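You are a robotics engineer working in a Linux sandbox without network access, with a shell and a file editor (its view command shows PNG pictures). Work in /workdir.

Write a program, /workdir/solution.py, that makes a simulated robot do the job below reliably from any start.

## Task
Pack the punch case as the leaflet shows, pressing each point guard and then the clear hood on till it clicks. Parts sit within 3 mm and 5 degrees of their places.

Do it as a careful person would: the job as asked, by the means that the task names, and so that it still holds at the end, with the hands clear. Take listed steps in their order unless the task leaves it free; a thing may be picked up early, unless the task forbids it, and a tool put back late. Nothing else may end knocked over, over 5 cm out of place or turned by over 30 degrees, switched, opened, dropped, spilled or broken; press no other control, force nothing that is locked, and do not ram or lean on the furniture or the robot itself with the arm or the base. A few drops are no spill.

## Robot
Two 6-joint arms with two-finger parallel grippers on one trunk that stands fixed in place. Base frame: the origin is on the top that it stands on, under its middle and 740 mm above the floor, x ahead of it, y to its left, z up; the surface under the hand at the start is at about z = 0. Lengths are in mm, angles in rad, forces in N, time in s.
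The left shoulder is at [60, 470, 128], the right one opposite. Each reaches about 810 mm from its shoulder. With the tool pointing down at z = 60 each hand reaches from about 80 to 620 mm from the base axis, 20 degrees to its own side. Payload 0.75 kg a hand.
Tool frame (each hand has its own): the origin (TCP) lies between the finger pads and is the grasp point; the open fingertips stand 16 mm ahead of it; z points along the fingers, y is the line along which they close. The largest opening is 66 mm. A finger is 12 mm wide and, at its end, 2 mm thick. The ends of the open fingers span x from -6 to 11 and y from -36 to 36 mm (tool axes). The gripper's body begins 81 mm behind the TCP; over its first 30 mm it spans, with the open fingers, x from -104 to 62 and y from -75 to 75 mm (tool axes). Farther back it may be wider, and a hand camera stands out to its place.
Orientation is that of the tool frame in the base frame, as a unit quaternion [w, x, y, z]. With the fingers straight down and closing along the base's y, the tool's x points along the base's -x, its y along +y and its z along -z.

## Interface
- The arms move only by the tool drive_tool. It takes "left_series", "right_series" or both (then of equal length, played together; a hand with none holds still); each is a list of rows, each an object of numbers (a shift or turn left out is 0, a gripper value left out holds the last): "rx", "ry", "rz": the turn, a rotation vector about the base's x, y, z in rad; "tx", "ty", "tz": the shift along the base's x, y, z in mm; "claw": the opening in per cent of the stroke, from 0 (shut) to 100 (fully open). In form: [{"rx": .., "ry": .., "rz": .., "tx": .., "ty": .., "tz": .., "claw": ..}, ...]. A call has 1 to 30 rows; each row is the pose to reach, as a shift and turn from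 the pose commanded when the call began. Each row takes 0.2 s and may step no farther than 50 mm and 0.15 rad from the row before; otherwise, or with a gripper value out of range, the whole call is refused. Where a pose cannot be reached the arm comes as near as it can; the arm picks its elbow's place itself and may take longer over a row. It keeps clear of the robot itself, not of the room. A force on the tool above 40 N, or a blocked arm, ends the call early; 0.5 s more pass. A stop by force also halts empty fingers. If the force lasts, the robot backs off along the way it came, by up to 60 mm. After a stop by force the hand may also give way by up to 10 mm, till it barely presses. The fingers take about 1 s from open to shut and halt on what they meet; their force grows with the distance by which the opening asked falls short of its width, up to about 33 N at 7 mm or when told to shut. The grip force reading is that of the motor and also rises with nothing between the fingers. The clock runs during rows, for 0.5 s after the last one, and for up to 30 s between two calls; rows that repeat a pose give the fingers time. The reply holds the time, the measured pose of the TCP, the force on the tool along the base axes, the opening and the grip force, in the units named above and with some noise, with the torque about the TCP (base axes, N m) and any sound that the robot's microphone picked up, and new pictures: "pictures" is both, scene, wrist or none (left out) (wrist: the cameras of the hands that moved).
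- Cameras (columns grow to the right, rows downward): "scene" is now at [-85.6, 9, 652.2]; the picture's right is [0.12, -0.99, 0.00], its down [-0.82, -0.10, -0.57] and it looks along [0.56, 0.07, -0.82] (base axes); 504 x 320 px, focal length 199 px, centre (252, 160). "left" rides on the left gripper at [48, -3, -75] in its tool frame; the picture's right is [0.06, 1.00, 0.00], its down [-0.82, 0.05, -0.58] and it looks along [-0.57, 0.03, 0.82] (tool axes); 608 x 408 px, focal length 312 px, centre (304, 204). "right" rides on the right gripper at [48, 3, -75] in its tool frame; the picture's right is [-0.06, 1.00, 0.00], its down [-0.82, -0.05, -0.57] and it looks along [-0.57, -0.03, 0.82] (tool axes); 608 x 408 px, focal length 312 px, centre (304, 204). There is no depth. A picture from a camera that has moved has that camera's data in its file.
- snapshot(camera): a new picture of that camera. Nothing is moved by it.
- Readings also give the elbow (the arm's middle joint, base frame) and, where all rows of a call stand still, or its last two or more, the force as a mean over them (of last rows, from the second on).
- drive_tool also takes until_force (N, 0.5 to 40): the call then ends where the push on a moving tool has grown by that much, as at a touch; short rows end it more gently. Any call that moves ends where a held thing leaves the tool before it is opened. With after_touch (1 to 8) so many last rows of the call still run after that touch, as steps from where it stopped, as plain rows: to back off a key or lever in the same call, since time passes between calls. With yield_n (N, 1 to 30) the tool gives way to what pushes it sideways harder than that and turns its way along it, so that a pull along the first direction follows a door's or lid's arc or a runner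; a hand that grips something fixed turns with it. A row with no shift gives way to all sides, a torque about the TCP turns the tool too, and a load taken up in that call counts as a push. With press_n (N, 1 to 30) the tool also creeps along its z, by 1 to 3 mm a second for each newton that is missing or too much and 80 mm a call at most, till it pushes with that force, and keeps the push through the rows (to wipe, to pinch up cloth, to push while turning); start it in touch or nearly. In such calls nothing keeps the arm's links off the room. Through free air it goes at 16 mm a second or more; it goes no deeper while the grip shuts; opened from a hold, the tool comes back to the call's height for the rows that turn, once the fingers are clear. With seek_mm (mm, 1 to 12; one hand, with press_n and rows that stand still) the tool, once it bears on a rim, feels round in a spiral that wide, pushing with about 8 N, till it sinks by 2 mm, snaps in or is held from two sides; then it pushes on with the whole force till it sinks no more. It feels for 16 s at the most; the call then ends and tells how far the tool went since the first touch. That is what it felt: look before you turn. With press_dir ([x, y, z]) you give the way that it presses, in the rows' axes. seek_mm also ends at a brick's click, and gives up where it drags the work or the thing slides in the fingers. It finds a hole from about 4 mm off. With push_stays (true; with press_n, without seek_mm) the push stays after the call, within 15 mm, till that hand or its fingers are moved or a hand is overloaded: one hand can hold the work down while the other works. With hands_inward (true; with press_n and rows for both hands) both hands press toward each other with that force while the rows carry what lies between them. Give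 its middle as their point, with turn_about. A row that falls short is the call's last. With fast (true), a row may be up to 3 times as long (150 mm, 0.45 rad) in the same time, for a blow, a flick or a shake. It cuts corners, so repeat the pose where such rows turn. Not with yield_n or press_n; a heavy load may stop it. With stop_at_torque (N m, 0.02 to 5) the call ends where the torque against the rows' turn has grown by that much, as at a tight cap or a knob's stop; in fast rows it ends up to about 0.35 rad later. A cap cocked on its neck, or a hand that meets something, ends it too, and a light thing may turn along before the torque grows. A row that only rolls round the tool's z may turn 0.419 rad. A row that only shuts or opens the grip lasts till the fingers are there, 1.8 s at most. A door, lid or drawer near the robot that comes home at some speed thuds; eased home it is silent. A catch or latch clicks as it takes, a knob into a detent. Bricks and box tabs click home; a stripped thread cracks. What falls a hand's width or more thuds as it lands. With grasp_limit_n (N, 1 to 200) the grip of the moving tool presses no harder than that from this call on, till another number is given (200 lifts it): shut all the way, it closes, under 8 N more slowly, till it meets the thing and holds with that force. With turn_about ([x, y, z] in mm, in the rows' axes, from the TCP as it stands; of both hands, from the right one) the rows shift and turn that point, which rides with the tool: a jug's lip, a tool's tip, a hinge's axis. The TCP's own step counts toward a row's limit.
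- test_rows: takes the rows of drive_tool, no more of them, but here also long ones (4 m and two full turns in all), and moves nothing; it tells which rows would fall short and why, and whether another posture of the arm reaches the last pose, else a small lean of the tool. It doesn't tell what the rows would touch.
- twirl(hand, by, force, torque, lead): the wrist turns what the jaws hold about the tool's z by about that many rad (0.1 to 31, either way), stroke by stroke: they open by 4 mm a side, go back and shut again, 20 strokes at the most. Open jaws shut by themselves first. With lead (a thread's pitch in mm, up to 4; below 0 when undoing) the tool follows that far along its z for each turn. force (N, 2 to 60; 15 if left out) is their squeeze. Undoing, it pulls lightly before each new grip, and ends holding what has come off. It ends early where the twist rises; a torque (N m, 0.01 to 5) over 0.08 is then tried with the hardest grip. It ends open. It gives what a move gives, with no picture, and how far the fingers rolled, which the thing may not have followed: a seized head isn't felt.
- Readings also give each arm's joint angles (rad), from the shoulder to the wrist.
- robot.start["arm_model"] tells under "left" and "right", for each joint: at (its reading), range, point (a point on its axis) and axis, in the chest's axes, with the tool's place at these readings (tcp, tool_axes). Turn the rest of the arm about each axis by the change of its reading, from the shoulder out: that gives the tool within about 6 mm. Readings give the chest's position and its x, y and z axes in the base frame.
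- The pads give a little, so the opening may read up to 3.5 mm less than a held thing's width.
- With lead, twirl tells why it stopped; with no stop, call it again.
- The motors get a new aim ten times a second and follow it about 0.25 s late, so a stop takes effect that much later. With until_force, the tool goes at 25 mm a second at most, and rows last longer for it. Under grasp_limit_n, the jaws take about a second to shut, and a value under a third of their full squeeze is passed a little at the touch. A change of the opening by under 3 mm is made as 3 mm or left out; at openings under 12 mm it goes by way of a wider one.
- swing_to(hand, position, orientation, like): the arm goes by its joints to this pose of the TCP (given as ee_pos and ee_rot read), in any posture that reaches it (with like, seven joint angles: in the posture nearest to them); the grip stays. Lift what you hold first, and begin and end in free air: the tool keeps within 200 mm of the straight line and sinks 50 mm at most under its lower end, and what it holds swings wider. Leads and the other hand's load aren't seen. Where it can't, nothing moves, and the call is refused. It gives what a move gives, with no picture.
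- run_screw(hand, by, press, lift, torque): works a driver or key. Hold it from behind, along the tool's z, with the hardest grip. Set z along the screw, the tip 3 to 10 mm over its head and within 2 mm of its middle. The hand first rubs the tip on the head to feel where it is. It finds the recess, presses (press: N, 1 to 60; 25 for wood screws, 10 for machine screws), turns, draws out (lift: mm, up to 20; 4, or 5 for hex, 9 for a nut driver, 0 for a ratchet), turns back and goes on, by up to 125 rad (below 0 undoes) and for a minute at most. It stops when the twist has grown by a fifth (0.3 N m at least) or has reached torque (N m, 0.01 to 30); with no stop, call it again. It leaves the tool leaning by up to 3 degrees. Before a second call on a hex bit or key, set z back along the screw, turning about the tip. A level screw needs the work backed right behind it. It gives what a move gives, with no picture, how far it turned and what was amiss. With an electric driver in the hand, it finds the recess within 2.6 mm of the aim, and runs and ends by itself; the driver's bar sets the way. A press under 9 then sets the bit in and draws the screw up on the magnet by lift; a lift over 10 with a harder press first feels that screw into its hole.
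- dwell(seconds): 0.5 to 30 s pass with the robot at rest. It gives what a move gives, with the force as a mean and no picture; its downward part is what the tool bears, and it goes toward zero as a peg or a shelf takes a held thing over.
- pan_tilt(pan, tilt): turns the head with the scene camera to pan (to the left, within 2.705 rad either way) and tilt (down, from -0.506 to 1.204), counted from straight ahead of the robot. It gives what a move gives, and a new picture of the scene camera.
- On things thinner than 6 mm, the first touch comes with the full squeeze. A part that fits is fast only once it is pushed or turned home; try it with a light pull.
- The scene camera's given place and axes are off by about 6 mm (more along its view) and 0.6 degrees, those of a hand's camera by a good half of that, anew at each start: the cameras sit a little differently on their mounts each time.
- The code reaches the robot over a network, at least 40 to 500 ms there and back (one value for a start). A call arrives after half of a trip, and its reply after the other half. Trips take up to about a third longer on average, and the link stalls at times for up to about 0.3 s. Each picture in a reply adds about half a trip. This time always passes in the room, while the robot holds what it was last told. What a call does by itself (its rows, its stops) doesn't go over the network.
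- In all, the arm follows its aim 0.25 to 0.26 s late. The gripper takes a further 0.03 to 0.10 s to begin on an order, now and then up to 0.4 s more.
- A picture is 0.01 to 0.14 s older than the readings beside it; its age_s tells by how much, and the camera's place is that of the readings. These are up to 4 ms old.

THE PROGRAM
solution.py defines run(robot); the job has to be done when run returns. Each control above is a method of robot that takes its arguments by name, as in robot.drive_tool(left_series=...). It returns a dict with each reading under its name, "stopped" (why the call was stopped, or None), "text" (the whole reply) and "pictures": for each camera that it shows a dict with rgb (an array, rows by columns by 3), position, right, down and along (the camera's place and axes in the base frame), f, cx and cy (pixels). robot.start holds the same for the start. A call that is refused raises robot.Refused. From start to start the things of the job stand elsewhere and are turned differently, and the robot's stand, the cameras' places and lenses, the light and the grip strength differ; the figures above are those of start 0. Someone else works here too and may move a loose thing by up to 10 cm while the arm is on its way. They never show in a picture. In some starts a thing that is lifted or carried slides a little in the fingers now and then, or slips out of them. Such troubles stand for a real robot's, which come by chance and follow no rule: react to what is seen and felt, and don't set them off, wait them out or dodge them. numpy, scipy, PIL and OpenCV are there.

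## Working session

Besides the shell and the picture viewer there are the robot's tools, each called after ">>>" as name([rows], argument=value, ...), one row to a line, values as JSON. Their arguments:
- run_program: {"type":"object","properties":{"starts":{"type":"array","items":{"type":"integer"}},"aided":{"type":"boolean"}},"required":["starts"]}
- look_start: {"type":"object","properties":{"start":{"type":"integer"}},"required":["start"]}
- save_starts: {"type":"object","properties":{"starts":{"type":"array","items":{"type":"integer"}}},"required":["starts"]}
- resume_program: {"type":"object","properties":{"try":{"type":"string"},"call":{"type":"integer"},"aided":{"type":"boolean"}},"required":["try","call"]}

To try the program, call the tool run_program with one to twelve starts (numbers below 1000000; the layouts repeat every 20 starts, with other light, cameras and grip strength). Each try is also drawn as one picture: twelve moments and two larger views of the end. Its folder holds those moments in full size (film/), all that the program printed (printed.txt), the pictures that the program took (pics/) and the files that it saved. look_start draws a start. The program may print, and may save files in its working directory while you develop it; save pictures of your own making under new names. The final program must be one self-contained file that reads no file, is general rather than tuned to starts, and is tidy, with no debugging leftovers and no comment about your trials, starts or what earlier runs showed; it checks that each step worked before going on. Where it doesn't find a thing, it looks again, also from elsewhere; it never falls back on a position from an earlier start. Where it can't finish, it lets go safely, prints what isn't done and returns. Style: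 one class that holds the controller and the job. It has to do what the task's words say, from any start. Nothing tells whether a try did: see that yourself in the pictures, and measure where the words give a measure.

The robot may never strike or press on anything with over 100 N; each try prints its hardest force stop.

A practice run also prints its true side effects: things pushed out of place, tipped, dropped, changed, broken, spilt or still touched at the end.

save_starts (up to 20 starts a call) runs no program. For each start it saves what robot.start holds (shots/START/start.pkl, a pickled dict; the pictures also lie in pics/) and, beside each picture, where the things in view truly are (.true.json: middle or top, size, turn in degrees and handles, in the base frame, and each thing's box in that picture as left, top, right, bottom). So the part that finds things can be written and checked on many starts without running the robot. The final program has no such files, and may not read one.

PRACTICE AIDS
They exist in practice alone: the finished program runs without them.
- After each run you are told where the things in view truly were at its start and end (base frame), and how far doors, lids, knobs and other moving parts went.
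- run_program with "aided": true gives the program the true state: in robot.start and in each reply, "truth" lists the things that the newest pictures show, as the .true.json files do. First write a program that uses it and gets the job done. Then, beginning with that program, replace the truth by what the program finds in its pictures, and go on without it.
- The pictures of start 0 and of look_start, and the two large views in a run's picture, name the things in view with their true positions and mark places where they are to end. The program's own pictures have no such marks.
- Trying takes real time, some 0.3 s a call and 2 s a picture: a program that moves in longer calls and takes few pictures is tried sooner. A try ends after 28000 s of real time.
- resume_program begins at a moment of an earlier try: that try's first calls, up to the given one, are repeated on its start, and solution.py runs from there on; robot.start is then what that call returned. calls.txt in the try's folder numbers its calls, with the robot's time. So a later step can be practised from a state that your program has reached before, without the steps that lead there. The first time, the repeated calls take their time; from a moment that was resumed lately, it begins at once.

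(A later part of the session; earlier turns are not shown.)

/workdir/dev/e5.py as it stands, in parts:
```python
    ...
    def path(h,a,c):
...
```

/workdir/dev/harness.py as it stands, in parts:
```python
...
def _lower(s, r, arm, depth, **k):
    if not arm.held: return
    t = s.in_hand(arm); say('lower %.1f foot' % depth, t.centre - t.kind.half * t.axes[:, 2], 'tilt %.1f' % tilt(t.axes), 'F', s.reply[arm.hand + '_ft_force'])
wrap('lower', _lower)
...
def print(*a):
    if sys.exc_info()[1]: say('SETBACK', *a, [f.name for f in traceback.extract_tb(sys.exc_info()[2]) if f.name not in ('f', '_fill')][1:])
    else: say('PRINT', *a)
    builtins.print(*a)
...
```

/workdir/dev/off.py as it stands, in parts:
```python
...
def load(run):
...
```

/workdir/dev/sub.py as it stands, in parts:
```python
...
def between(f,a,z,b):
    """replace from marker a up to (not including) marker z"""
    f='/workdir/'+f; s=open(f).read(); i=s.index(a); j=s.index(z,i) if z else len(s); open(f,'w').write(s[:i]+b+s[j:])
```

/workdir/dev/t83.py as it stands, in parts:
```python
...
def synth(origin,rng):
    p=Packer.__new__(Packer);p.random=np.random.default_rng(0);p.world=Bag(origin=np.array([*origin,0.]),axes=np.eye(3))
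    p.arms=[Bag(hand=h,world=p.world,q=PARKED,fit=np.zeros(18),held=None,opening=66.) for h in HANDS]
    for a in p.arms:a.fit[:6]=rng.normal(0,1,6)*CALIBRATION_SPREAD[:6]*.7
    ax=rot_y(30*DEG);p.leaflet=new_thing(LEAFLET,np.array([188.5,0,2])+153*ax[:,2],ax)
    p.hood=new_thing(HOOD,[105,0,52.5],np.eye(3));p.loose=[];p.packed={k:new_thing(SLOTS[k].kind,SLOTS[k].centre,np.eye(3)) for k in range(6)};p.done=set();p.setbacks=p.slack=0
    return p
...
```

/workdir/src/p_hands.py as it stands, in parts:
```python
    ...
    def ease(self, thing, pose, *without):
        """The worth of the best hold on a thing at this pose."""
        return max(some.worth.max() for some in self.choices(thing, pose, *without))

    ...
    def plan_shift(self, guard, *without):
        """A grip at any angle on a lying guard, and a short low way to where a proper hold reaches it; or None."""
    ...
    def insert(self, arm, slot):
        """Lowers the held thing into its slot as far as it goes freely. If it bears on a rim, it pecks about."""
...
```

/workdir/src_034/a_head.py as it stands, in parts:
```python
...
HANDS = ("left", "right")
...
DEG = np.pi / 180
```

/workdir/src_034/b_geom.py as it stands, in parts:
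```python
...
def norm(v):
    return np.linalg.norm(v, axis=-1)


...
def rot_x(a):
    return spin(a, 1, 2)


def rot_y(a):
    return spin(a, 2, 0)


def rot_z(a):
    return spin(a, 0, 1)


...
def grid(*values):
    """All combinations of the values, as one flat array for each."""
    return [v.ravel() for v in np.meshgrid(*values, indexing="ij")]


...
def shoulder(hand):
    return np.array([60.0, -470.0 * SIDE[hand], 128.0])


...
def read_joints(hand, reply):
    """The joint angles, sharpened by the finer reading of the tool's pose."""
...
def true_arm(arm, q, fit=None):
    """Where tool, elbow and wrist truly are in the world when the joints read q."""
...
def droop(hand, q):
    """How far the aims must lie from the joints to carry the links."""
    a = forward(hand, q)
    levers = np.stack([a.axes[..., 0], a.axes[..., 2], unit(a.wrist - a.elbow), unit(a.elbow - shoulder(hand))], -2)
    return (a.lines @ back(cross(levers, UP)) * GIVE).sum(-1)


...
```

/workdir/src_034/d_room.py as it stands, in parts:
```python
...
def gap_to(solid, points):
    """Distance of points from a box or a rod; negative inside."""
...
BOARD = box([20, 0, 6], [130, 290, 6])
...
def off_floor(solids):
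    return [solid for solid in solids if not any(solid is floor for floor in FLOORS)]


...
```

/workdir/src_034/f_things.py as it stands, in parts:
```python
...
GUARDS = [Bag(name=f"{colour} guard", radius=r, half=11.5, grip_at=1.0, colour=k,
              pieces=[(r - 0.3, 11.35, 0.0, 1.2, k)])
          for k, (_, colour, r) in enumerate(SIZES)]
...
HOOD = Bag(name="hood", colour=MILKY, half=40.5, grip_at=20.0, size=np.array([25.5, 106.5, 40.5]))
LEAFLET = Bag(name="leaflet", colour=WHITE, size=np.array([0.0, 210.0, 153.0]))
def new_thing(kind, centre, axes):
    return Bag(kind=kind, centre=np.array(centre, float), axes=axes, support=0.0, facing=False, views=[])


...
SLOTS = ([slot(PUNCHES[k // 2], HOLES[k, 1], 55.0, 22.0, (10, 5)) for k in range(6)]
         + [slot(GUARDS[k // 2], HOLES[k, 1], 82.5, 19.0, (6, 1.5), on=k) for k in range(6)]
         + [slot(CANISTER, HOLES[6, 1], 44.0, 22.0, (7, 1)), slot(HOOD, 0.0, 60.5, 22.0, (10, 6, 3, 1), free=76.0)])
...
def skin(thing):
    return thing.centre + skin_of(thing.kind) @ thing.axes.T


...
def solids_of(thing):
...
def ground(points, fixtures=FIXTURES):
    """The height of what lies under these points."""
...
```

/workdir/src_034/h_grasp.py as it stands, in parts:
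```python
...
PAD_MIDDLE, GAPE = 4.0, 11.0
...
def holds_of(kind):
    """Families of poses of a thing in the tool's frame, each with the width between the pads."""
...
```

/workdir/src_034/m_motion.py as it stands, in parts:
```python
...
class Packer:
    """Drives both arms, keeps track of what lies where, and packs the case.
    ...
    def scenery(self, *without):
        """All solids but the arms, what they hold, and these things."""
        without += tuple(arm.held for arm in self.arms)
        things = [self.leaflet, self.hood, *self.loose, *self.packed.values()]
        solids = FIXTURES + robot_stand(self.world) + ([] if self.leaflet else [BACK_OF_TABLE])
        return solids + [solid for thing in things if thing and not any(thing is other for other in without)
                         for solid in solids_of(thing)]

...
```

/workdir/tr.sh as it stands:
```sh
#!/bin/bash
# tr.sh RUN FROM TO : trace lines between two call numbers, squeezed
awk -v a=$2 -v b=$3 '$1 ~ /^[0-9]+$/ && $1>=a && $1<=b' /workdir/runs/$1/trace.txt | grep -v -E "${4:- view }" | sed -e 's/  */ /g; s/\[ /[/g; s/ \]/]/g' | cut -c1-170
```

```bash
cd /workdir; cat src/m_motion.py; cat src/d_room.py
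```

```text
# ---------------------------------------------------------------- the controller and the job

SAFE_HEIGHT, PATIENCE = 110.0, 6
PECKS = np.vstack([size * heading(np.array(ways) * DEG)[:, :2] for size, ways in
                   ((0, (0, 0)), (1.4, (0, 180, 60, 240, 120, 300)), (2.6, (0, 180, 90, 270, 45, 225, 135, 315)))])
PARKED = np.array([0.5, -0.83, 2.0, 0.0, 1.9, 0.0])


class Packer:
    """Drives both arms, keeps track of what lies where, and packs the case.

    A step that cannot go on as planned raises RuntimeError. The hands then come clear, the table
    is looked over anew, and the job goes on from what is seen.
    """

    def __init__(self, robot):
        self.robot, self.troubles = robot, (RuntimeError, robot.Refused, np.linalg.LinAlgError, ValueError)
        self.random = np.random.default_rng(0)
        self.reply, self.trouble = robot.start, None
        self.world = Bag(origin=np.zeros(3), axes=np.eye(3))
        self.arms = [self.new_arm(hand) for hand in HANDS]
        self.leaflet, self.hood, self.loose, self.packed = None, None, [], {}
        self.views, self.done, self.hood_put_on = [], set(), False
        self.clicks, self.setbacks, self.slack = 0, 0, 0

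    def new_arm(self, hand):
        start = self.robot.start
        q, lens = read_joints(hand, start), new_view(start["pictures"][hand])
        a = forward(hand, q)
        return Bag(hand=hand, world=self.world, q=q, aim=q, aim_known=False, sag=np.zeros(6), way=np.zeros(6),
                   friction=FRICTION.copy(), opening=start[hand + "_opening"], held=None, hold=None,
                   gain=np.ones(3, np.float32), board_colours=[],
                   lens=lens, lens_at=(lens.at - a.tcp) @ a.axes, lens_axes=a.axes.T @ lens.axes,
                   fit=np.zeros(18), spread=np.diag(CALIBRATION_SPREAD ** 2), sights=[])

    def other(self, arm):
        return self.arms[arm is self.arms[0]]

    # ------------------------------------------------------------ moving

    def note(self, reply):
        """Takes in the readings of a reply."""
        for arm in self.arms:
            arm.q, arm.opening = read_joints(arm.hand, reply), reply[arm.hand + "_opening"]
        self.reply = reply
        self.clicks += any(sound in str(reply.get("heard")) for sound in ("snap", "click"))

    def drive(self, aims, opening=None, pictures=None):
        """Plays rows of joint aims, given as (arm, rows) pairs. False if the call was stopped."""
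        aims = in_short_steps(aims)
        done, count = 0, len(aims[0][1])
        while done < count:
            series, size = {}, 30
            for arm, rows in aims:
                now, then = forward(arm.hand, arm.aim), forward(arm.hand, rows[done:done + 30])
                series[arm.hand] = np.c_[then.tcp - now.tcp, turn_of(then.axes @ now.axes.T)]
                size = min(size, np.r_[norm(series[arm.hand][:, 3:]) > 2.0, True].argmax())
            options = {"pictures": pictures} if pictures and done + size == count else {}
            claw = {} if opening is None else {"claw": float(np.clip(100 * opening / STROKE, 0, 100))}
            for hand, rows in series.items():
                options[hand + "_series"] = [dict(zip(("tx", "ty", "tz", "rx", "ry", "rz"), row), **claw)
                                             for row in rows[:size].tolist()]
            self.note(self.robot.drive_tool(**options))
            done += size
            self.trouble = self.reply["stopped"] or ("out of reach" in self.reply["text"] and "the arm falls short")
            for arm, rows in aims:
                arm.aim = arm.q if self.trouble else rows[done - 1]
                arm.aim_known &= not self.trouble
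            if self.trouble:
                return False
        return True

    def leads(self, arm, path):
        """Aims that lead each joint along the path against its friction, then let it rest."""
        steps, way = np.diff(np.vstack([arm.q, path]), axis=0), np.zeros((len(path) + 1, 6))
        for i, step in enumerate(steps):
            way[i + 1] = np.where(np.abs(step) > 2e-5, np.sign(step), way[i])
        path = np.vstack([arm.q, path, [path[-1]] * 3])
        lead = np.vstack([way[1], way[1:], way[-1], way[-1], np.zeros(6)]) * arm.friction
        return path + droop(arm.hand, path) + arm.sag + lead, way[-1]

    def follow(self, arm, path, free=True, **options):
        """Takes the joints along a path. In free air the miss at its end teaches the next move."""
        path = np.atleast_2d(path)
        (aims, way), far = self.leads(arm, path), np.abs(path[-1] - arm.q).max() > 0.15
        if not self.drive([(arm, aims)], **options):
            raise RuntimeError(self.trouble)
        if free and np.abs(path[-1] - arm.q).max() > 0.06:
            arm.aim_known = False
        if free:
            miss = np.clip(path[-1] - arm.q, -0.02, 0.02)
            arm.sag = np.clip(arm.sag + (0.8 if far else 0.6) * miss, -0.04, 0.04)
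            turned = (way * arm.way < 0) & (not far)
            arm.friction = np.clip(arm.friction + 0.2 * miss * way * turned, 0.6 * FRICTION, 1.6 * FRICTION)
        arm.way = np.where(way != 0, way, arm.way)

    def grip(self, arm, opening, **options):
        """Moves the fingers alone."""
        if not self.drive([(arm, np.array([arm.aim] * 3))], opening, **options):
            raise RuntimeError(self.trouble)

    def straight(self, arm, tcp, axes, step=6.0, start=None):
        """Joint rows that take the tool on a straight line."""
        now = true_arm(arm, arm.q if start is None else start)
        twist = turn_of(axes @ now.axes.T)
        count = int(max(norm(tcp - now.tcp) / step, norm(twist) / (0.01 * step))) + 1
        share = np.arange(1, count + 1)[:, None] / count
        return joints_for(arm, now.tcp + (tcp - now.tcp) * share, turn(twist * share) @ now.axes)

    def slide(self, arm, tcp, axes, step=6.0, **options):
        path = self.straight(arm, tcp, axes, step)
        if joint_room(path).min() < -0.08 or np.abs(np.diff(np.vstack([arm.q, path]), axis=0)).max() > 0.3:
            raise RuntimeError("out of reach")
        self.follow(arm, path, **options)

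    def slope(self, arm, q, point):
        """How a point that rides with the tool shifts, and how the tool turns, with each joint."""
        shift, twist = np.split(jacobian(arm.hand, q + arm.fit[:6]).T, 2, axis=1)
        shift, twist = shift @ self.world.axes, twist @ self.world.axes
        return np.c_[shift + cross(twist, true_arm(arm, q).axes @ point), twist].T

    def push(self, arm, q, point, force):
        """How far the aims must lead the joints for a point on the tool to push with this force."""
        return force @ self.slope(arm, q, point)[:3] / STIFFNESS

    def settle(self, arm, tcp, axes, point=np.zeros(3), level=0.5, height=1.0, tilt=1.2 * DEG, tries=8):
        """Nudges a point that rides with the tool to where it would be in this pose of the tool."""
        weight, sag, held_off = 1 / np.array([level, level, height, tilt, tilt, tilt]), arm.sag, False
        for attempt in range(tries + 1):
            now = true_arm(arm, arm.q)
            miss = np.r_[tcp + (axes - now.axes) @ point - now.tcp, turn_of(axes @ now.axes.T)] * weight
            worst = max(norm(miss[:2]), abs(miss[2]), norm(miss[3:]))
            if worst < 1 + 0.08 * attempt or attempt == tries:
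                return worst
            slope = self.slope(arm, arm.q, point)
            if held_off or norm(slope[:3] @ (arm.sag - sag)) > 9 or norm(miss / weight * [1, 1, 1, 80, 80, 80]) > 30:
                arm.sag = sag
                raise RuntimeError("the hand is held off its place")
            goal = arm.q + best_nudge(slope * weight[:, None], miss, SCATTER)
            count = int(np.abs(goal - arm.q).max() / 0.02) + 1
            meant, start = slope[:3] @ (goal - arm.q), arm.q
            self.follow(arm, np.linspace(arm.q, goal, count + 1)[1:])
            held_off = norm(meant) > 6 and meant @ slope[:3] @ (arm.q - start) < 0.15 * meant @ meant

    # ------------------------------------------------------------ keeping clear

    def scenery(self, *without):
        """All solids but the arms, what they hold, and these things."""
        without += tuple(arm.held for arm in self.arms)
        things = [self.leaflet, self.hood, *self.loose, *self.packed.values()]
        solids = FIXTURES + robot_stand(self.world) + ([] if self.leaflet else [BACK_OF_TABLE])
        return solids + [solid for thing in things if thing and not any(thing is other for other in without)
                         for solid in solids_of(thing)]

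    def solids(self, arm, *without):
        """All that this arm has to keep clear of."""
        other = self.other(arm)
        solids = self.scenery(*without) + out_of_bounds(self.world)
        solids += arm_solids(true_arm(other, other.q), other.opening)
        return solids + (solids_of(self.in_hand(other)) if other.held else [])

    def in_hand(self, arm):
        """The held thing, at the pose that the arm now gives it."""
        now = true_arm(arm, arm.q)
        arm.held.centre, arm.held.axes = now.tcp + now.axes @ arm.hold.centre, now.axes @ arm.hold.axes
        return arm.held

    def balls(self, arm, opening=None):
        """The balls that cover the hand and what it holds."""
        balls = [finger_balls(arm.opening if opening is None else opening), GRIPPER]
        return np.vstack(balls + ([held_balls(arm.held.kind, arm.hold.centre, arm.hold.axes)] if arm.held else []))

    def room(self, arm, q, balls=None, solids=None):
        """The arm's clearance at each of these joint angles; far below zero where it can't go."""
        q = np.atleast_2d(q)
        least, able = np.full(len(q), -99.0), joint_room(q) > -0.08
        if able.any():
            least[able] = clearance(true_arm(arm, q[able]), self.balls(arm) if balls is None else balls,
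                                    self.solids(arm) if solids is None else solids)
        return least

    def route(self, arm, goal, margin, opening=None, search=False):
        """Corners of a path in joint space that keeps the margin, except close to its ends; or None."""
        balls, solids = self.balls(arm, max(arm.opening, opening or 0)), self.solids(arm)
        ends = np.array([arm.q, goal])
        tips, end_room = true_arm(arm, ends).tcp, self.room(arm, ends, balls, solids)

        def raised(q, height):
            return q - np.eye(6)[1] * height / max(norm((forward(arm.hand, q).tcp - shoulder(arm.hand))[:2]), 250)

        def tucked(q):
            return np.r_[q[0], -0.5, 1.6, 0.5 * q[3], 1.5, q[5]]

        def shortfall(corners):
            path = np.vstack([np.linspace(a, b, int(np.abs(b - a).max() / 0.05) + 3)
                              for a, b in zip(corners, corners[1:])])
            away = norm(true_arm(arm, path).tcp[:, None] - tips)
            need = np.minimum(margin, (np.minimum(end_room, margin) - 1.5 + 0.25 * away).min(1))
            return (need - self.room(arm, path, balls, solids)).max()

        centres, radii = arm_balls(true_arm(arm, ends), balls)
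        below = (SAFE_HEIGHT - (centres[..., 2] - radii).min(1)) * (norm(tips[1] - tips[0]) > 70)
        vias = [[raised(q, height) for q, height in zip(ends, below) if height > 10], []]
        vias += [[raised(q, height) for q in some] for height in (45, 100, 170) for some in (ends[:1], ends[1:], ends)]
        for height in (0, 60):
            vias += [[raised(arm.q, height), *some, raised(goal, height)]
                     for some in ([tucked((arm.q + goal) / 2)], [tucked(arm.q), tucked(goal)])]
        best = (0.5 * margin, None)
        for via in vias:
            best = min(best, (shortfall([arm.q, *via, goal]), [*via, goal]), key=lambda pair: pair[0])
            if best[0] <= 0:
                break
        if search and not best[1]:
            return detour(arm.q, goal, lambda *corners: shortfall(corners) < 0.2 * margin, self.random)
        return best[1]

    def travel(self, arm, goal, margin=16.0, opening=None, pictures=None, corners=None):
        """Goes to the joint angles round everything, sending an idle other arm home if it is in the way."""
        corners, other = corners or self.route(arm, goal, margin, opening), self.other(arm)
        if not corners:
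            home = not other.held and self.route(other, PARKED, 16, search=True)
            if home:
                self.travel(other, PARKED, corners=home)
            corners = self.route(arm, goal, margin, opening, search=True)
        if not corners:
            raise RuntimeError("no way there")
        path = np.vstack([paced(arm.hand, a, b) for a, b in zip([arm.q] + corners, corners)])
        self.follow(arm, path, opening=opening, pictures=pictures if arm.aim_known else None)
        if not arm.aim_known:
            self.renew_aim(arm)
            self.follow(arm, goal, pictures=pictures)

    def renew_aim(self, arm):
        """Gives the arm an absolute aim, from which the rows of later calls count."""
        a = forward(arm.hand, arm.aim)
        x, y, z, w = Rotation.from_matrix(a.axes).as_quat().tolist()
        try:
            self.note(self.robot.swing_to(hand=arm.hand, position=a.tcp.tolist(), orientation=[w, x, y, z],
                                          like=np.insert(arm.aim, 2, 0).tolist()))
            arm.aim_known, arm.sag = not self.reply["stopped"], np.zeros(6)
        except self.robot.Refused:
            pass

    def park(self, arm):
        """Sends the arm home unless it holds something."""
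        if not arm.held and np.abs(arm.q - PARKED).max() > 0.1:
            self.travel(arm, PARKED)


# ---------------------------------------------------------------- what the arms may hit

def box(centre, half, axes=np.eye(3)):
    return Bag(centre=np.array(centre, float), half=np.array(half, float), axes=axes)


def rod(start, end, radius):
    start, end = np.array(start, float), np.array(end, float)
    return box((start + end) / 2, [radius, norm(end - start) / 2], frame_of(unit(end - start)))


def gap_to(solid, points):
    """Distance of points from a box or a rod; negative inside."""
    local = np.abs((points - solid.centre) @ solid.axes)
    if len(solid.half) == 2:
        local = np.stack([np.hypot(local[..., 0], local[..., 1]), local[..., 2]], -1)
    out = local - solid.half
    return norm(np.maximum(out, 0)) + np.minimum(out.max(-1), 0)


def hides(solid, eye, points):
    """True where the solid stands between the eye and the points."""
    half = solid.half if len(solid.half) == 3 else solid.half[[0, 0, 1]] * [0.9, 0.9, 1]
    start, way = (eye - solid.centre) @ solid.axes, (points - eye) @ solid.axes + 1e-9
    near, far = (-np.sign(way) * half - start) / way, (np.sign(way) * half - start) / way
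    return np.maximum(near.max(-1), 0) < np.minimum(far.min(-1), 1 - 1.5 / norm(way))


TABLE = box([0, 0, -50], [1000, 1000, 50])
BOARD = box([20, 0, 6], [130, 290, 6])
BOARD_SIDES = box(BOARD.centre, BOARD.half + [2, 2, 0])
RACK = box([0, 205, 17], [44, 66, 5])
BLOCK = box([0, 0, 27], [21.5, 102.5, 15])
BACK_OF_TABLE = box([260, 0, 125], [20, 320, 156], rot_y(30 * DEG))
FLOORS = [TABLE, BOARD]
FIXTURES = FLOORS + [RACK, BLOCK, box([0, 0, 16], [29, 110, 4]),
                     box([0, 0, 14], [37.5, 67, 2.5]), box([0, 0, 14], [17.5, 118.5, 2.5])]


def off_floor(solids):
    return [solid for solid in solids if not any(solid is floor for floor in FLOORS)]


def standing_on_base(world, rods):
    return [rod((a - world.origin) @ world.axes, (b - world.origin) @ world.axes, r) for a, b, r in rods]


def pedestals(*tiers):
    return [([x, y, 0], [x, y, height], radius) for x, y, _ in map(shoulder, HANDS) for height, radius in tiers]


def robot_stand(world):
    """The camera's mast and the arms' feet."""
    return standing_on_base(world, [([0, 0, 0], [0, 0, 64], 52), ([0, 0, 0], [0, 0, 108], 38),
                                    ([0, 0, 108], [-85, 0, 650], 33), *pedestals((22, 105), (170, 66))])


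def out_of_bounds(world):
    """Where no hand goes: round the arms' feet, behind the mast, and towards the wall and the table's ends."""
    behind = [box(([x, 0, 0] - world.origin) @ world.axes, [200, y, 1000], world.axes.T)
              for x, y in ((-250, 280), (-420, 1000))]
    return standing_on_base(world, pedestals((22, 120), (120, 112))) + behind + [
        box([470, 0, 0], [100, 1000, 1000]), box([270, 820, 0], [250, 200, 1000]), box([0, -820, 0], [1000, 200, 130])]


# Sections of a finger in tool axes: z, its span in x, and its span in y beyond the pad's face.
FINGER = np.array([[15, -1, 9, 0, 2], [8, -3, 10, 0.5, 5], [0, -6, 11, 1.3, 8], [-10, -10, 13, 2.5, 13],
                   [-20, -14, 15, 4, 18], [-31, -18, 18, 5, 22], [-43, -23, 25, 6, 26],
                   [-54, -26, 28, 7, 28], [-66, -20, 20, 7, 29]])
# Balls (x, y, z, radius) that cover the rail, the camera, the bracket and the wrist.
GRIPPER = np.array([[x, y, -86, 17] for x in (-9, 9) for y in (-64, -38, -13, 13, 38, 64)]
                   + [[50, 0, -82, 14], [30, 0, -88, 9], [-28, 0, -100, 20], [-58, 0, -128, 22]]
                   + [[-92, y, z, 24] for y in (-8, 8) for z in (-116, -136)]
                   + [[-5, 0, -118, 30], [0, 0, -160, 36], [0, 0, -200, 42]], float)


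def finger_balls(opening):
    z, x0, x1, inner, outer = FINGER.T
    radius, y = (outer - inner) / 2, (opening + inner + outer) / 2
    return np.vstack([np.c_[x, side * y, z, radius] for side in (-1, 1)
                      for x in (x0 + 0.7 * radius, (x0 + x1) / 2, x1 - 0.7 * radius)])


def arm_balls(pose, tool_balls):
    """Centres and radii of the balls on the tool and along the forearm."""
    on_tool = pose.tcp[..., None, :] + tool_balls[:, :3] @ back(pose.axes)
    steps = np.linspace(0, 0.85, 6)[:, None]
    on_forearm = pose.elbow[..., None, :] + steps * (pose.wrist - pose.elbow)[..., None, :]
    return np.concatenate([on_tool, on_forearm], -2), np.r_[tool_balls[:, 3], 50, [38] * 5]


def arm_solids(pose, opening):
    """The whole arm as a few boxes and rods."""
    blocks = [([0, 0, -86], [22, 78, 13]), ([40, 0, -83], [22, 9, 10]), ([-57, 0, -126], [58, 25, 31])]
    for side in (-1, 1):
        blocks += [([x, side * (opening / 2 + y), z], half) for x, y, z, half in
                   ((3, 5, 7, [9, 4.5, 9.5]), (0, 11, -16, [17, 10, 14]), (1, 17, -52, [27, 13, 22]))]
    solids = [box(pose.tcp + pose.axes @ at, half, pose.axes) for at, half in blocks]
    beyond = 35 * unit(pose.wrist - pose.elbow)
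    return solids + [rod(pose.tcp - 98 * pose.axes[:, 2], pose.wrist, 36),
                     rod(pose.elbow - beyond, pose.wrist + beyond, 42), rod(pose.shoulder, pose.elbow, 55)]


def clearance(pose, tool_balls, solids, enough=40.0):
    """For each pose the arm's least distance from the solids and from its own forearm."""
    centres, radii = arm_balls(pose, tool_balls)
    least = np.full(centres.shape[:-2], enough)
    middle, span = pose.tcp - 90 * pose.axes[..., 2], (norm(tool_balls[:, :3] + 90 * UP) + tool_balls[:, 3]).max()
    for solid in solids:
        near = gap_to(solid, middle) < span + enough
        near |= (gap_to(solid, centres[..., -6:, :]) < 50 + enough).any(-1)
        if near.any():
            least[near] = np.minimum(least[near], (gap_to(solid, centres[near]) - radii).min(-1))
    forearm = unit(pose.elbow - pose.wrist)[..., None, :]
    lumps = pose.tcp[..., None, :] + GRIPPER[:-3, :3] @ back(pose.axes) - pose.wrist[..., None, :]
    off_forearm = norm(lumps - forearm * np.maximum((lumps * forearm).sum(-1, keepdims=True), 0))
    own = (off_forearm - GRIPPER[:-3, 3] - 30).min(-1)
    return np.where(own < 0, np.minimum(least, own), least)


def detour(start, goal, free, random):
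    """Corners of a free way between two postures, found by growing a tree of free stretches from each; or None."""
    def nearest(tree, q):
        return min(tree, key=lambda way: norm(way[-1] - q))

    trees = [[[start]], [[goal]]]
    for k in range(600):
        aim = start + (goal - start) * random.uniform(size=6) + random.normal(0, 0.5, 6)
        way = nearest(trees[k % 2], aim)
        way = way + [way[-1] + (aim - way[-1]) * min(1, random.uniform(0.15, 0.7) / norm(aim - way[-1]))]
        if free(*way[-2:]):
            trees[k % 2].append(way)
            rest = nearest(trees[1 - k % 2], way[-1])[::-1]
            if free(way[-1], rest[0]):
                way, corners = (way + rest)[::-1 if k % 2 else 1][1:], [start]
                while way:
                    far = max((j for j, q in enumerate(way) if free(corners[-1], q)), default=0)
                    corners, way = corners + [way[far]], way[far + 1:]
                return corners[1:]
    return None
```

```bash
cd /workdir; cat dev/off.py; ls -t dev | head -30; grep -l "plan_shift" dev/*.py
```

```text
import sys,glob,pickle,time
import numpy as np
from PIL import Image
np.set_printoptions(precision=2,suppress=True,linewidth=170)
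for f in sorted(glob.glob('/workdir/src/[a-l]_*.py')): exec(compile(open(f).read(),f,'exec'))
exec(compile(''.join(open(f).read() for f in sorted(glob.glob('/workdir/src/[m-y]_*.py'))),'cls','exec'))
def load(run):
    d=sorted(glob.glob(f'/workdir/runs/{run}'))[-1];R=pickle.load(open(d+'/log.pkl','rb'));R.dir=d
    for v in R.shots:
        if v.raw.ndim<3: v.raw=cv2.imdecode(v.raw,1)
        if not hasattr(v,'screens'): v.screens=[]
        v.arm=R.arms[HANDS.index(v.hand)];v.rgb=cv2.GaussianBlur(v.raw.astype(np.float32)/255,(0,0),.7);v.clear=finger_mask(v.arm,v.opening);v.rings=ring_mask(v)
    for a in R.arms:
        if not hasattr(a,'gain'):a.gain=(BOARD_COLOUR/np.median([c for c in (board_colour(v) for v in R.shots if v.arm is a) if c is not None],0)).astype(np.float32)
    return R
RUNS=[r.split('/')[-1] for r in sorted(glob.glob('/workdir/runs/01[01]_*'))]
t95.py
t94.py
t93.py
harness.py
t92.py
t91.py
unused.py
t90.py
x_one.py
t89.py
t88.py
t72.py
t83.py
t87.py
t86.py
t85.py
t84.py
t82.py
t81.py
t80.py
x_cock.py
t73.py
t77.py
t76.py
t75.py
t74.py
t71.py
t70.py
x_late.py
t49.py
```

```bash
cd /workdir; for f in 88 89 72 83 87; do echo "== t$f"; cat dev/t$f.py | head -40; done; cat dev/x_one.py; cat dev/x_all.py
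```

```text
== t88
from t83 import *
for seed in (152,238):
  for sl in (1.25,2.5):
    p,t,slot=case(seed);p.slack=sl;m=p.plan(t,slot);m2=m or p.plan(t,slot,p.hood);print(seed,sl,bool(m),m2 and (bool(m2.to),m2.worth))
== t89
# plans for the true layouts, nominal calibration
from t83 import *
import re
txt=open('/workdir/truth.txt').read().split('--- ')[1:]
def layout(k,seed=0):
    rows=[]
    for l in txt[k].split('\n')[1:]:
        m=re.match(r'\s*(.*?)\s*\[(.*?)\] \[.*?\] yaw (\S+) tilt (\S+)',l)
        if m: rows.append((m[1],np.array(eval(m[2])),float(m[3]),float(m[4])))
    o=[r[1] for r in rows if 'foot' in r[0]][0]*[1,1,0];p=synth(o[:2],np.random.default_rng(seed));parts=[]
    for n,c,yaw,tilt in rows:
        c=c-o
        if 'hood' in n: p.hood=new_thing(HOOD,c,rot_z((yaw+90)*DEG)@rot_y(tilt*DEG));p.hood.yaw=yaw
        if 'guard' in n: parts.append(new_thing(GUARDS[['red','yel','gre'].index(n[:3])],c,rot_z((yaw+90)*DEG)@rot_y(tilt*DEG)))
    p.loose=parts;return p
if __name__=='__main__':
  for k in range(20):
    for seed in range(3):
        p=layout(k,seed);out=[]
        for t in sorted(p.loose,key=lambda t:t.kind.colour):
            if t.centre[2]<12 or p.ease(t,t)<5:
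                slot=SLOTS[6+2*t.kind.colour];m=p.plan(t,slot)
                out.append('%s(%d,%d) %s'%(t.kind.name[0],*t.centre[:2],m and ('D' if m.to is slot else 'V' if m.to else 'S')+'%.0f'%m.worth))
            p.loose=[o for o in p.loose if o is not t]
        print(k,*out,flush=True)
== t72
from off import *
import re
def packer(run,n=None):
    R=load(run);p=Packer.__new__(Packer);p.random=np.random.default_rng(0);p.world=R.world;p.arms=R.arms
    for a in p.arms:a.world=R.world;a.held=None;a.sights=[]
    p.leaflet,p.hood,p.loose,p.packed=None,None,[],{};p.views=R.shots[:16];p.done=set();p.setbacks=p.slack=0
    p.leaflet=find_leaflet(p.views);p.hood=find_hood(p.views,p.leaflet,p.scenery());p.loose=find_parts(p.views,p.scenery())
    if n:
        e=R.log[n][2]
        for a in p.arms:a.q=read_joints(a.hand,e);a.opening=e[a.hand+'_opening']
    return R,p
if __name__=='__main__':
    R,p=packer('028_start17',140)
    for a in p.arms:
        print(a.hand,a.q,true_arm(a,a.q).tcp,true_arm(a,a.q).axes[:,2],p.room(a,a.q),p.room(a,PARKED),joint_room(a.q))
        print(p.route(a,PARKED,16))
    a=p.arms[1]
    path=np.linspace(a.q,PARKED,12);print(p.room(a,path),true_arm(a,path).tcp)
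    for s in p.solids(a):
        r=p.room(a,a.q,solids=[s])
        if r<39:print(r,s.centre,s.half)
== t83
# synthetic plan test: one lying guard anywhere
from off import *
def synth(origin,rng):
    p=Packer.__new__(Packer);p.random=np.random.default_rng(0);p.world=Bag(origin=np.array([*origin,0.]),axes=np.eye(3))
    p.arms=[Bag(hand=h,world=p.world,q=PARKED,fit=np.zeros(18),held=None,opening=66.) for h in HANDS]
    for a in p.arms:a.fit[:6]=rng.normal(0,1,6)*CALIBRATION_SPREAD[:6]*.7
    ax=rot_y(30*DEG);p.leaflet=new_thing(LEAFLET,np.array([188.5,0,2])+153*ax[:,2],ax)
    p.hood=new_thing(HOOD,[105,0,52.5],np.eye(3));p.loose=[];p.packed={k:new_thing(SLOTS[k].kind,SLOTS[k].centre,np.eye(3)) for k in range(6)};p.done=set();p.setbacks=p.slack=0
    return p
def case(seed):
    rng=np.random.default_rng(seed)
    origin=[(190,10),(290,10),(290,60),(190,-40),(290,-40),(340,10)][rng.integers(6)]
    p=synth(origin,rng);k=rng.choice([0,0,1,1,2]);kind=GUARDS[k]
    while True:
        c=np.array([rng.uniform(-155,180),rng.uniform(-355,140),0]);yaw=rng.uniform(0,2*np.pi)
        c[2]=ground(c,[BOARD])+kind.radius
        t=new_thing(kind,c,rot_z(yaw)@rot_y(np.pi/2));P=skin(t)
        b=c+p.world.origin
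        if np.ptp(ground(P,[BOARD]))>0 or b[0]<35 or norm(b[:2])<85 or norm((b-shoulder('right'))[:2])<130:continue
        if c[2]>12 and rng.uniform()<.75:continue
        if min(gap_to(s,P).min() for s in off_floor(p.scenery()))<8 or (c[2]<12 and gap_to(BOARD,P).min()<1):continue
        break
    p.loose=[t];return p,t,SLOTS[6+2*k]
if __name__=='__main__':
    bad=0;t0=time.time();N=range(int(sys.argv[1]),int(sys.argv[2]))
    for seed in N:
        p,t,slot=case(seed);e=p.ease(t,t)
        if e<6:
            bad+=e==-np.inf;print(seed,p.world.origin[:2],t.kind.name,t.centre,'yaw %.0f'%(np.degrees(np.arctan2(t.axes[1,2],t.axes[0,2]))%180),'edge %.1f'%gap_to(BOARD,skin(t)).min(),'ease %.1f'%e)
    print(bad,len(N),time.time()-t0)
== t87
from t83 import *
bad=0;t0=time.time();N=range(int(sys.argv[1]),int(sys.argv[2]))
for seed in N:
    p,t,slot=case(seed);e=p.ease(t,t)
    if e==-np.inf:
        t1=time.time();m=p.plan(t,slot);m2=m or p.plan(t,slot,p.hood)
        bad+=not m2;print(seed,p.world.origin[:2],t.kind.name,t.centre,'yaw %.0f'%(np.degrees(np.arctan2(t.axes[1,2],t.axes[0,2]))%180),'edge %.1f'%gap_to(BOARD,skin(t)).min(),
          m and ('shift w%.0f'%(m.worth/2),m.corners[-1]),'' if m else ('no hood:',m2 and (bool(m2.to),round(m2.worth))),'%.1fs'%(time.time()-t1))
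print(bad,len(N),time.time()-t0)
def experiment(p):
    p.packed = {k: new_thing(s.kind, s.centre, s.axes) for k, s in enumerate(SLOTS[:7])}; p.done = set(range(7))
    while 7 not in p.done and p.setbacks < 3:
        p.setbacks = 0 if p.attempt(p.advance) else p.setbacks + 1
        if p.setbacks: p.recover()
def experiment(p):
    p.pack()
```

```bash
cd /workdir; cat > dev/t96.py <<'E'
from t72 import *
R=load('036_start86');p=Packer.__new__(Packer);p.random=np.random.default_rng(0);p.world=R.world;p.arms=R.arms
for a in p.arms:a.world=R.world;a.held=None;a.sights=[]
p.leaflet,p.hood,p.loose,p.packed=None,None,[],{};p.done=set();p.setbacks=p.slack=0
ax=rot_y(30*DEG);p.leaflet=new_thing(LEAFLET,[267,0,135],ax);p.hood=new_thing(HOOD,[133,220,38],rot_y(np.pi/2))
p.packed={k:new_thing(SLOTS[k].kind,SLOTS[k].centre,np.eye(3)) for k in range(7)}
def ly(kind,c,d): return new_thing(kind,c,rot_z(np.arctan2(d[1],d[0]))@rot_y(np.pi/2))
red=ly(GUARDS[0],[-117.3,-65.3,7.2],[.06,-1]);yel=ly(GUARDS[1],[-123.3,-99.3,8.7],[.72,.7]);p.loose=[red,yel]
if __name__=='__main__':
  for n in (310,314,316,317):
    e=R.log[n][2];a=p.arms[1];q=read_joints('right',e);T=true_arm(a,q);print(n,T.tcp,'y',T.axes[:,1],'z',T.axes[:,2],e['right_opening'])
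  for sl in (0,1.25,2.5):
    p.slack=sl
    for t,o in ((red,yel),(yel,red)):
        for w in ((),(o,)):
            m=p.plan_shift(t,*w)
            print(sl,t.kind.name,'without' if w else 'with','ease %.1f'%p.ease(t,t,*w),m and (m.worth,m.corners[-1]))
E
cd dev; python3 t96.py; cd ..; ./tr.sh 036_start89 0 9999 | grep -B12 -A4 STOPPED | head -60; ./tr.sh 036_start88 0 9999 | grep -B14 -A3 SETBACK | head -50
```

```text
310 [-177.44  -66.89   37.7 ] y [0.33 0.94 0.01] z [-0.2   0.08 -0.98] 38.0
314 [-176.01  -67.75   18.13] y [ 0.34  0.94 -0.  ] z [-0.19  0.07 -0.98] 38.0
316 [-175.89  -68.     18.02] y [0.34 0.94 0.  ] z [-0.19  0.07 -0.98] 22.2
317 [-174.83  -68.26   33.3 ] y [0.34 0.94 0.  ] z [-0.19  0.07 -0.98] 0.0
0 red guard with ease -inf None
0 red guard without ease -inf None
0 yellow guard with ease -inf None
0 yellow guard without ease -inf (np.float64(22.885973273497125), array([-17.5 , -30.31,  -0.2 ]))
1.25 red guard with ease -inf None
1.25 red guard without ease -inf None
1.25 yellow guard with ease -inf None
1.25 yellow guard without ease -inf (np.float64(25.77800173553999), array([-17.5 , -30.31,  -0.2 ]))
2.5 red guard with ease -inf None
2.5 red guard without ease -inf None
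2.5 yellow guard with ease -inf (np.float64(13.670308145466445), array([-17.5 , -30.31,  -0.2 ]))
2.5 yellow guard without ease -inf (np.float64(28.428631001100698), array([-17.5 , -30.31,  -0.2 ]))
682 settle 0.96 [0.09 -0.76 -0.41]
683 touch [0. 40. 115.] -3 [0.25 40.56 118.58]
688 descended [0.81 40.56 101.59] [-0.4, 0.4, 3.7]
689 levelled
692 IN 13 True [-0.07 0.34 -1.42] tilt 0.4 sup 0.69/151
698 settle 0.59 [-0.47 -0.02 -0.77]
699 touch [-0.09 0.66 102.] 1 [0.17 0.87 102.08]
700 tip [-0.48 0.68 101.51] [1.5, -3.1, 5.1] lag [-3. 14. 5. 2. 3. -0.]
701 tip [-0.47 0.77 101.33] [1.8, -3.7, 11.0] lag [-3. 24. 10. 2. 3. -0.]
702 tip [-0.68 0.95 101.22] [2.2, -8.2, 16.4] lag [-3. 36. 13. 1. 6. -0.]
703 tip [-0.89 1.38 100.94] [3.2, -11.2, 22.8] lag [-3. 46. 17. 1. 6. -0.]
704 tip [-1.13 1.79 100.86] [-2.7, 3.8, 18.5] lag [-2. 56. 23. -0. 3. 0.]
705 STOPPED stopped in row 6 (left hand): the force on the tool passed its limit at 40 N (the readings are from after the stop); the commanded pose is now the measured on
705 TEXT heard: snap
705 tip [-0.81 1.41 100.37] [2.5, -4.8, 3.5] lag [-1. 23. 7. -0. -1. -1.]
706 tip [0.41 -0.01 104.02] [-1.1, 4.2, -7.1] lag [-1. -1. 2. 1. 2. 0.]
712 IN 13 True [0.06 -0.24 -2.41] tilt 0.1 sup 0.63/130
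193 grip 31.0 -> 30.8 0.1
197 inspected large punch [-161.12 91.34 34.63] [0. 0. 1.] 0.76
197 MOVE large punch left w28 lean -12 wd 20 direct
201 settle 0.93 [0.19 -1.38 -0.52]
204 settle 0.96 [-0.12 0.46 -0.67]
205 grip 0 -> 18.9 32.5
206 grip 0 -> 18.9 33.0
207 hold n1 False d [0. 0. 0.] turn [0. 0. 0.] sup 0.77/144 open 18.9
208 hold n1 False d [0. 0. 0.] turn [0. 0. 0.] sup 0.77/144 open 18.9
212 hold n2 False d [-0.1 -0. -0.5] turn [-0. 0.2 0.] sup 0.84/40 open 18.9
219 settle 1.00 [0.28 0.21 -0.6]
220 lower 11.6 foot [-0.42 -58.23 40.75] tilt 0.5 F [0.7, -2.3, 0.2]
221 lower -8.0 foot [-0.65 -59.68 49.13] tilt 1.1 F [-1.9, 2.8, -4.8]
223 hold n2 False d [0.1 0. -0.] turn [-0. -0.1 0.] sup 0.82/40 open 18.9
224 SETBACK setback: the hand is held off its place ['advance', 'fill', 'fetch', 'insert', 'settle']
225 grip 77.0 -> 66.0 0.1
228 hold n1 False d [0. 0. 0.] turn [0. 0. 0.] sup 0.77/144 open 18.9
232 hold n2 False d [-0. -0. 0.] turn [0.1 -0.1 -0.] sup 0.45/53 open 18.9
```

```bash
cd /workdir; cat > dev/t97.py <<'E'
from off import *
R=load(sys.argv[1]);a=R.arms[HANDS.index(sys.argv[2])];a.world=R.world
for n in range(int(sys.argv[3]),int(sys.argv[4])):
    nm,_,e=R.log[n]
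    if a.hand+'_opening' not in e: continue
    q=read_joints(a.hand,e);T=true_arm(a,q);aim=e.get('_aims',[None,None])[HANDS.index(a.hand)]
    print(n,nm,T.tcp,(1000*q).round(),None if aim is None else (1000*(aim-q-droop(a.hand,q))).round(),e[a.hand+'_ft_force'])
E
cd dev; python3 t97.py 036_start88 left 211 232; cd ..; ./tr.sh 036_start88 224 300 | grep -v "stock\|IN "
```

```text
211 drive_tool [  1.38 -58.79  88.11] [1139.  653. 1075.   65. 1185. -262.] [ 1.  1. -2. -1.  0. -1.] [0.0, 0.8, -2.2]
212 drive_tool [  1.47 -58.78  88.2 ] [1139.  653. 1075.   65. 1185. -262.] [ 2.  1. -2. -1.  0. -1.] [-0.9, 0.4, -2.7]
213 drive_tool [  0.19 -60.2   87.57] [1139.  660. 1065.   75. 1192. -271.] [ 0.  3.  2. -3. -6.  4.] [-0.3, -1.5, -0.2]
214 drive_tool [  1.06 -60.88  80.55] [1138.  659. 1093.   75. 1153. -281.] [  1. -11.   9.  -2.  -5.   5.] [8.7, -17.7, 2.7]
215 drive_tool [  0.82 -59.02  81.78] [1138.  648. 1108.   73. 1145. -274.] [ 1. -8. -3.  1.  4.  5.] [-1.6, 1.5, -5.2]
216 drive_tool [  1.33 -59.04  85.47] [1138.  642. 1107.   70. 1147. -258.] [ 0. -8.  2.  2. -1.  1.] [6.7, -14.3, 0.5]
217 drive_tool [  1.35 -59.8   85.8 ] [1138.  641. 1107.   73. 1143. -266.] [ 1. -7. -0.  4.  4. -2.] [8.8, -19.0, 1.8]
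218 drive_tool [ -0.76 -57.62  81.97] [1137.  641. 1121.   79. 1141. -281.] [  1.  -7. -11.   1.   4.   3.] [-2.9, 5.6, -6.9]
219 drive_tool [  0.3  -59.78  86.11] [1138.  641. 1108.   78. 1145. -280.] [ 0. -7. -3.  3. -1.  1.] [-2.3, 5.4, -4.9]
220 drive_tool [  0.21 -59.82  81.28] [1137.  653. 1100.   79. 1152. -281.] [ 1.  1.  3.  1. -6.  2.] [0.7, -2.3, 0.2]
221 drive_tool [ -0.13 -60.72  89.69] [1137.  640. 1097.   82. 1155. -281.] [ 0. -8. -1. -1. -2.  2.] [-1.9, 2.8, -4.8]
222 drive_tool [  0.19 -60.85  90.89] [1137.  638. 1096.   82. 1155. -281.] [ 1. -6. -0. -1. -3.  1.] [-0.7, -0.1, -4.0]
223 drive_tool [  0.31 -60.96  91.28] [1137.  638. 1096.   82. 1155. -281.] [ 1. -6.  0. -0. -2.  1.] [0.3, -1.4, -3.8]
224 drive_tool [  0.51 -60.64  90.97] [1137.  638. 1096.   79. 1155. -271.] [ 0.  1. -2.  1.  0. -0.] [3.4, -8.3, 0.8]
225 drive_tool [  0.43 -60.65  90.98] [1138.  638. 1096.   79. 1155. -271.] [ 0.  2. -2.  1.  0. -0.] [0.2, -1.1, -2.1]
226 drive_tool [  1.53 -59.82 134.36] [1137.  623.  976.   71. 1295. -266.] [  1. -10.  -4.   8.  -2.   5.] [-0.6, 1.6, -6.9]
227 drive_tool [  1.04 -60.61 136.52] [1138.  621.  974.   72. 1295. -265.] [-0. -7. -1.  6. -1.  4.] [1.0, -0.2, -4.0]
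228 drive_tool [-160.96   87.56   80.44] [1357.   61. 2030.  118.  827. -440.] [ 1. -7. -3. -0. -1.  5.] [-1.4, 3.9, -7.2]
229 drive_tool [-159.98   86.59   56.05] [1356.  106. 2065.  122.  744. -454.] [ 2. -6.  1. -2. -2.  8.] [0.1, -2.3, -3.2]
230 drive_tool [-159.85   86.47   56.4 ] [1356.  106. 2065.  122.  744. -454.] None [0.4, -2.2, -3.4]
231 drive_tool [-159.87   86.37   56.5 ] [1356.  105. 2065.  122.  744. -454.] [ 2. -5.  2. -1. -1.  8.] [-0.8, -2.0, -3.1]
224 SETBACK setback: the hand is held off its place ['advance', 'fill', 'fetch', 'insert', 'settle']
225 grip 77.0 -> 66.0 0.1
228 hold n1 False d [0. 0. 0.] turn [0. 0. 0.] sup 0.77/144 open 18.9
232 hold n2 False d [-0. -0. 0.] turn [0.1 -0.1 -0.] sup 0.45/53 open 18.9
234 settle 0.97 [-0.53 -0.01 0.97]
235 lower 5.5 foot [-160.19 91.24 -0.08] tilt 0.9 F [3.0, -9.3, -2.3]
237 grip 31.0 -> 31.0 0.0
263 === slot 5
264 inspected large punch [-160.07 91.52 34.91] [0. 0. 1.] 0.81
264 MOVE large punch right w33 lean -24 wd 20 direct
267 settle 0.63 [-0.56 0.76 0.16]
271 settle 1.06 [-0.85 0.05 0.01]
272 grip 0 -> 18.9 32.9
273 grip 0 -> 18.9 33.1
274 hold n1 False d [0. 0. 0.] turn [0. 0. 0.] sup 0.84/135 open 18.9
277 hold n1 False d [0. 0. 0.] turn [0. 0. 0.] sup 0.84/135 open 18.9
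280 hold n2 False d [-0.2 0.1 -0.1] turn [-0.1 -0. 0.] sup 0.69/52 open 18.9
283 settle 0.96 [0.2 -0.27 -0.05]
284 lower 11.0 foot [-0.2 -58.39 35.92] tilt 0.9 F [-2.1, -3.3, -3.1]
286 sunk [-0.14 -0.43 4.81] tilt 0.2 [0.1, 1.8, -2.5]
288 grip 31.0 -> 30.8 0.1
291 === slot 6
293 inspected red guard [-103.19 -38.63 19.07] [-0.34 0.94 -0.] 0.93 [0.94 -0.04] [3.3 3.78]
293 MOVE red guard left w25 lean 66 wd 14 direct
297 settle 0.46 [0.22 0.66 -0.06]
300 settle 1.03 [0.34 -0.25 0.72]
```

```bash
cd /workdir; cp -r src src_036; cat > dev/t98.py <<'E'
# lying guards close to the board's edge, on the table; optionally with a neighbour
from t83 import *
def edge_case(seed,pair):
    rng=np.random.default_rng(seed)
    origin=[(190,10),(290,10),(290,60),(190,-40),(290,-40),(340,10)][rng.integers(6)]
    p=synth(origin,rng);out=[]
    while len(out)<1+pair:
        k=rng.choice([0,0,1,1,2]);kind=GUARDS[k]
        c=np.array([rng.uniform(-135,175),rng.uniform(-320,140),kind.radius]);yaw=rng.uniform(0,2*np.pi)
        if out: c[:2]=out[0].centre[:2]+rng.uniform(-40,40,2)
        t=new_thing(kind,c,rot_z(yaw)@rot_y(np.pi/2));P=skin(t);b=c+p.world.origin
        if ground(P,[BOARD]).max()>0 or b[0]<35 or norm(b[:2])<85 or norm((b-shoulder('right'))[:2])<130:continue
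        if min(gap_to(s,P).min() for s in off_floor(p.scenery()))<8 or gap_to(BOARD,P).min()<0.3:continue
        if not out and gap_to(BOARD,P).min()>4:continue
        if out and gap_to(solids_of(out[0])[0],P).min()<2:continue
        out.append(t)
    p.loose=out;return p,out[0],SLOTS[6+2*out[0].kind.colour]
if __name__=='__main__':
    t0=time.time();N=range(int(sys.argv[1]),int(sys.argv[2]));res=[]
    for seed in N:
        p,t,slot=edge_case(seed,0);r='-'
        for sl,w in ((0,()),(0,(p.hood,)),(2.5,(p.hood,))):
            p.slack=sl
            if p.ease(t,t,*w)>-np.inf: r='H';break
            if p.plan_shift(t,*w): r='S';break
        res.append(r+'%d'%(sl>0))
        if r=='-':print(seed,p.world.origin[:2],t.kind.name,t.centre,'yaw %.0f'%(np.degrees(np.arctan2(t.axes[1,2],t.axes[0,2]))%180),'edge %.1f'%gap_to(BOARD,skin(t)).min())
    import collections;print(collections.Counter(res),time.time()-t0)
E
cd dev; timeout 550 python3 t98.py 0 100
```

```text
Counter({'H0': 50, 'S0': 44, 'S1': 4, 'H1': 2}) 114.37426376342773
```

```bash
cd /workdir; cat > /tmp/ed.py <<'E'
import sys; sys.path.insert(0,'/workdir/dev')
from sub import *
between('src/h_grasp.py','def holds_of(kind):','def tool_for','''def holds_of(kind):
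    """Families of poses of a thing in the tool's frame, each with the width between the pads."""
    def family(width, axes, deep, grip_at, worth, roll_step, aside=0.0):
        return Bag(centre=np.c_[0 * deep + PAD_MIDDLE + aside, 0 * deep, deep] - grip_at * axes[..., 2], axes=axes,
                   width=width, worth=worth - 0.5 * (deep - 7) - np.abs(aside),
                   rolls=np.arange(0, 360, roll_step) * DEG)

    if kind is HOOD:
        lean = np.array([0, 12, 24, 36, -12, -24, -36]) * DEG
        return [family(2 * HOOD.size[0], rot_y(np.pi - lean) @ rot_z(np.pi / 2), np.full(7, 7.0), HOOD.grip_at, 0, 180)]
    leans = np.array([0, 12, 24, 33, 41, 49, 57, 66, 78, 90, 114, 123, 131, 139]) * DEG
    depths = np.array([7, 9.5, 11.5])
    lean, deep = grid(np.r_[leans, -leans[1:]], depths)
    families = [family(2 * kind.radius, rot_y(np.pi - lean), deep, kind.grip_at, 0, 10)]
    if kind in GUARDS:
        way, deep, aside = grid((-1, 1), depths, (0, -3.5, 3.5))
        families.append(family(2 * kind.half, rot_x(way * np.pi / 2), deep, 0.0, -2, 10, aside))
        way, deep, aside = grid((-1, 1), depths, (-6.5, 6.5))
        families.append(family(2 * kind.radius, rot_y(way * np.pi / 2), deep, 0.0, 0, 10, aside))
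    return families


''')
E
python3 /tmp/ed.py; cd dev; timeout 550 python3 t98.py 0 100; python3 t96.py
```

```text
Counter({'H0': 75, 'S0': 20, 'H1': 4, 'S1': 1}) 73.69170188903809
310 [-177.44  -66.89   37.7 ] y [0.33 0.94 0.01] z [-0.2   0.08 -0.98] 38.0
314 [-176.01  -67.75   18.13] y [ 0.34  0.94 -0.  ] z [-0.19  0.07 -0.98] 38.0
316 [-175.89  -68.     18.02] y [0.34 0.94 0.  ] z [-0.19  0.07 -0.98] 22.2
317 [-174.83  -68.26   33.3 ] y [0.34 0.94 0.  ] z [-0.19  0.07 -0.98] 0.0
0 red guard with ease -inf None
0 red guard without ease -inf None
0 yellow guard with ease -inf None
0 yellow guard without ease -inf (np.float64(22.885973273497125), array([-17.5 , -30.31,  -0.2 ]))
1.25 red guard with ease -inf None
1.25 red guard without ease 7.5 None
1.25 yellow guard with ease 7.1 None
1.25 yellow guard without ease 7.1 (np.float64(25.77800173553999), array([-17.5 , -30.31,  -0.2 ]))
2.5 red guard with ease 7.3 None
2.5 red guard without ease 10.5 None
2.5 yellow guard with ease 9.8 (np.float64(13.670308145466445), array([-17.5 , -30.31,  -0.2 ]))
2.5 yellow guard without ease 9.8 (np.float64(28.428631001100698), array([-17.5 , -30.31,  -0.2 ]))
```

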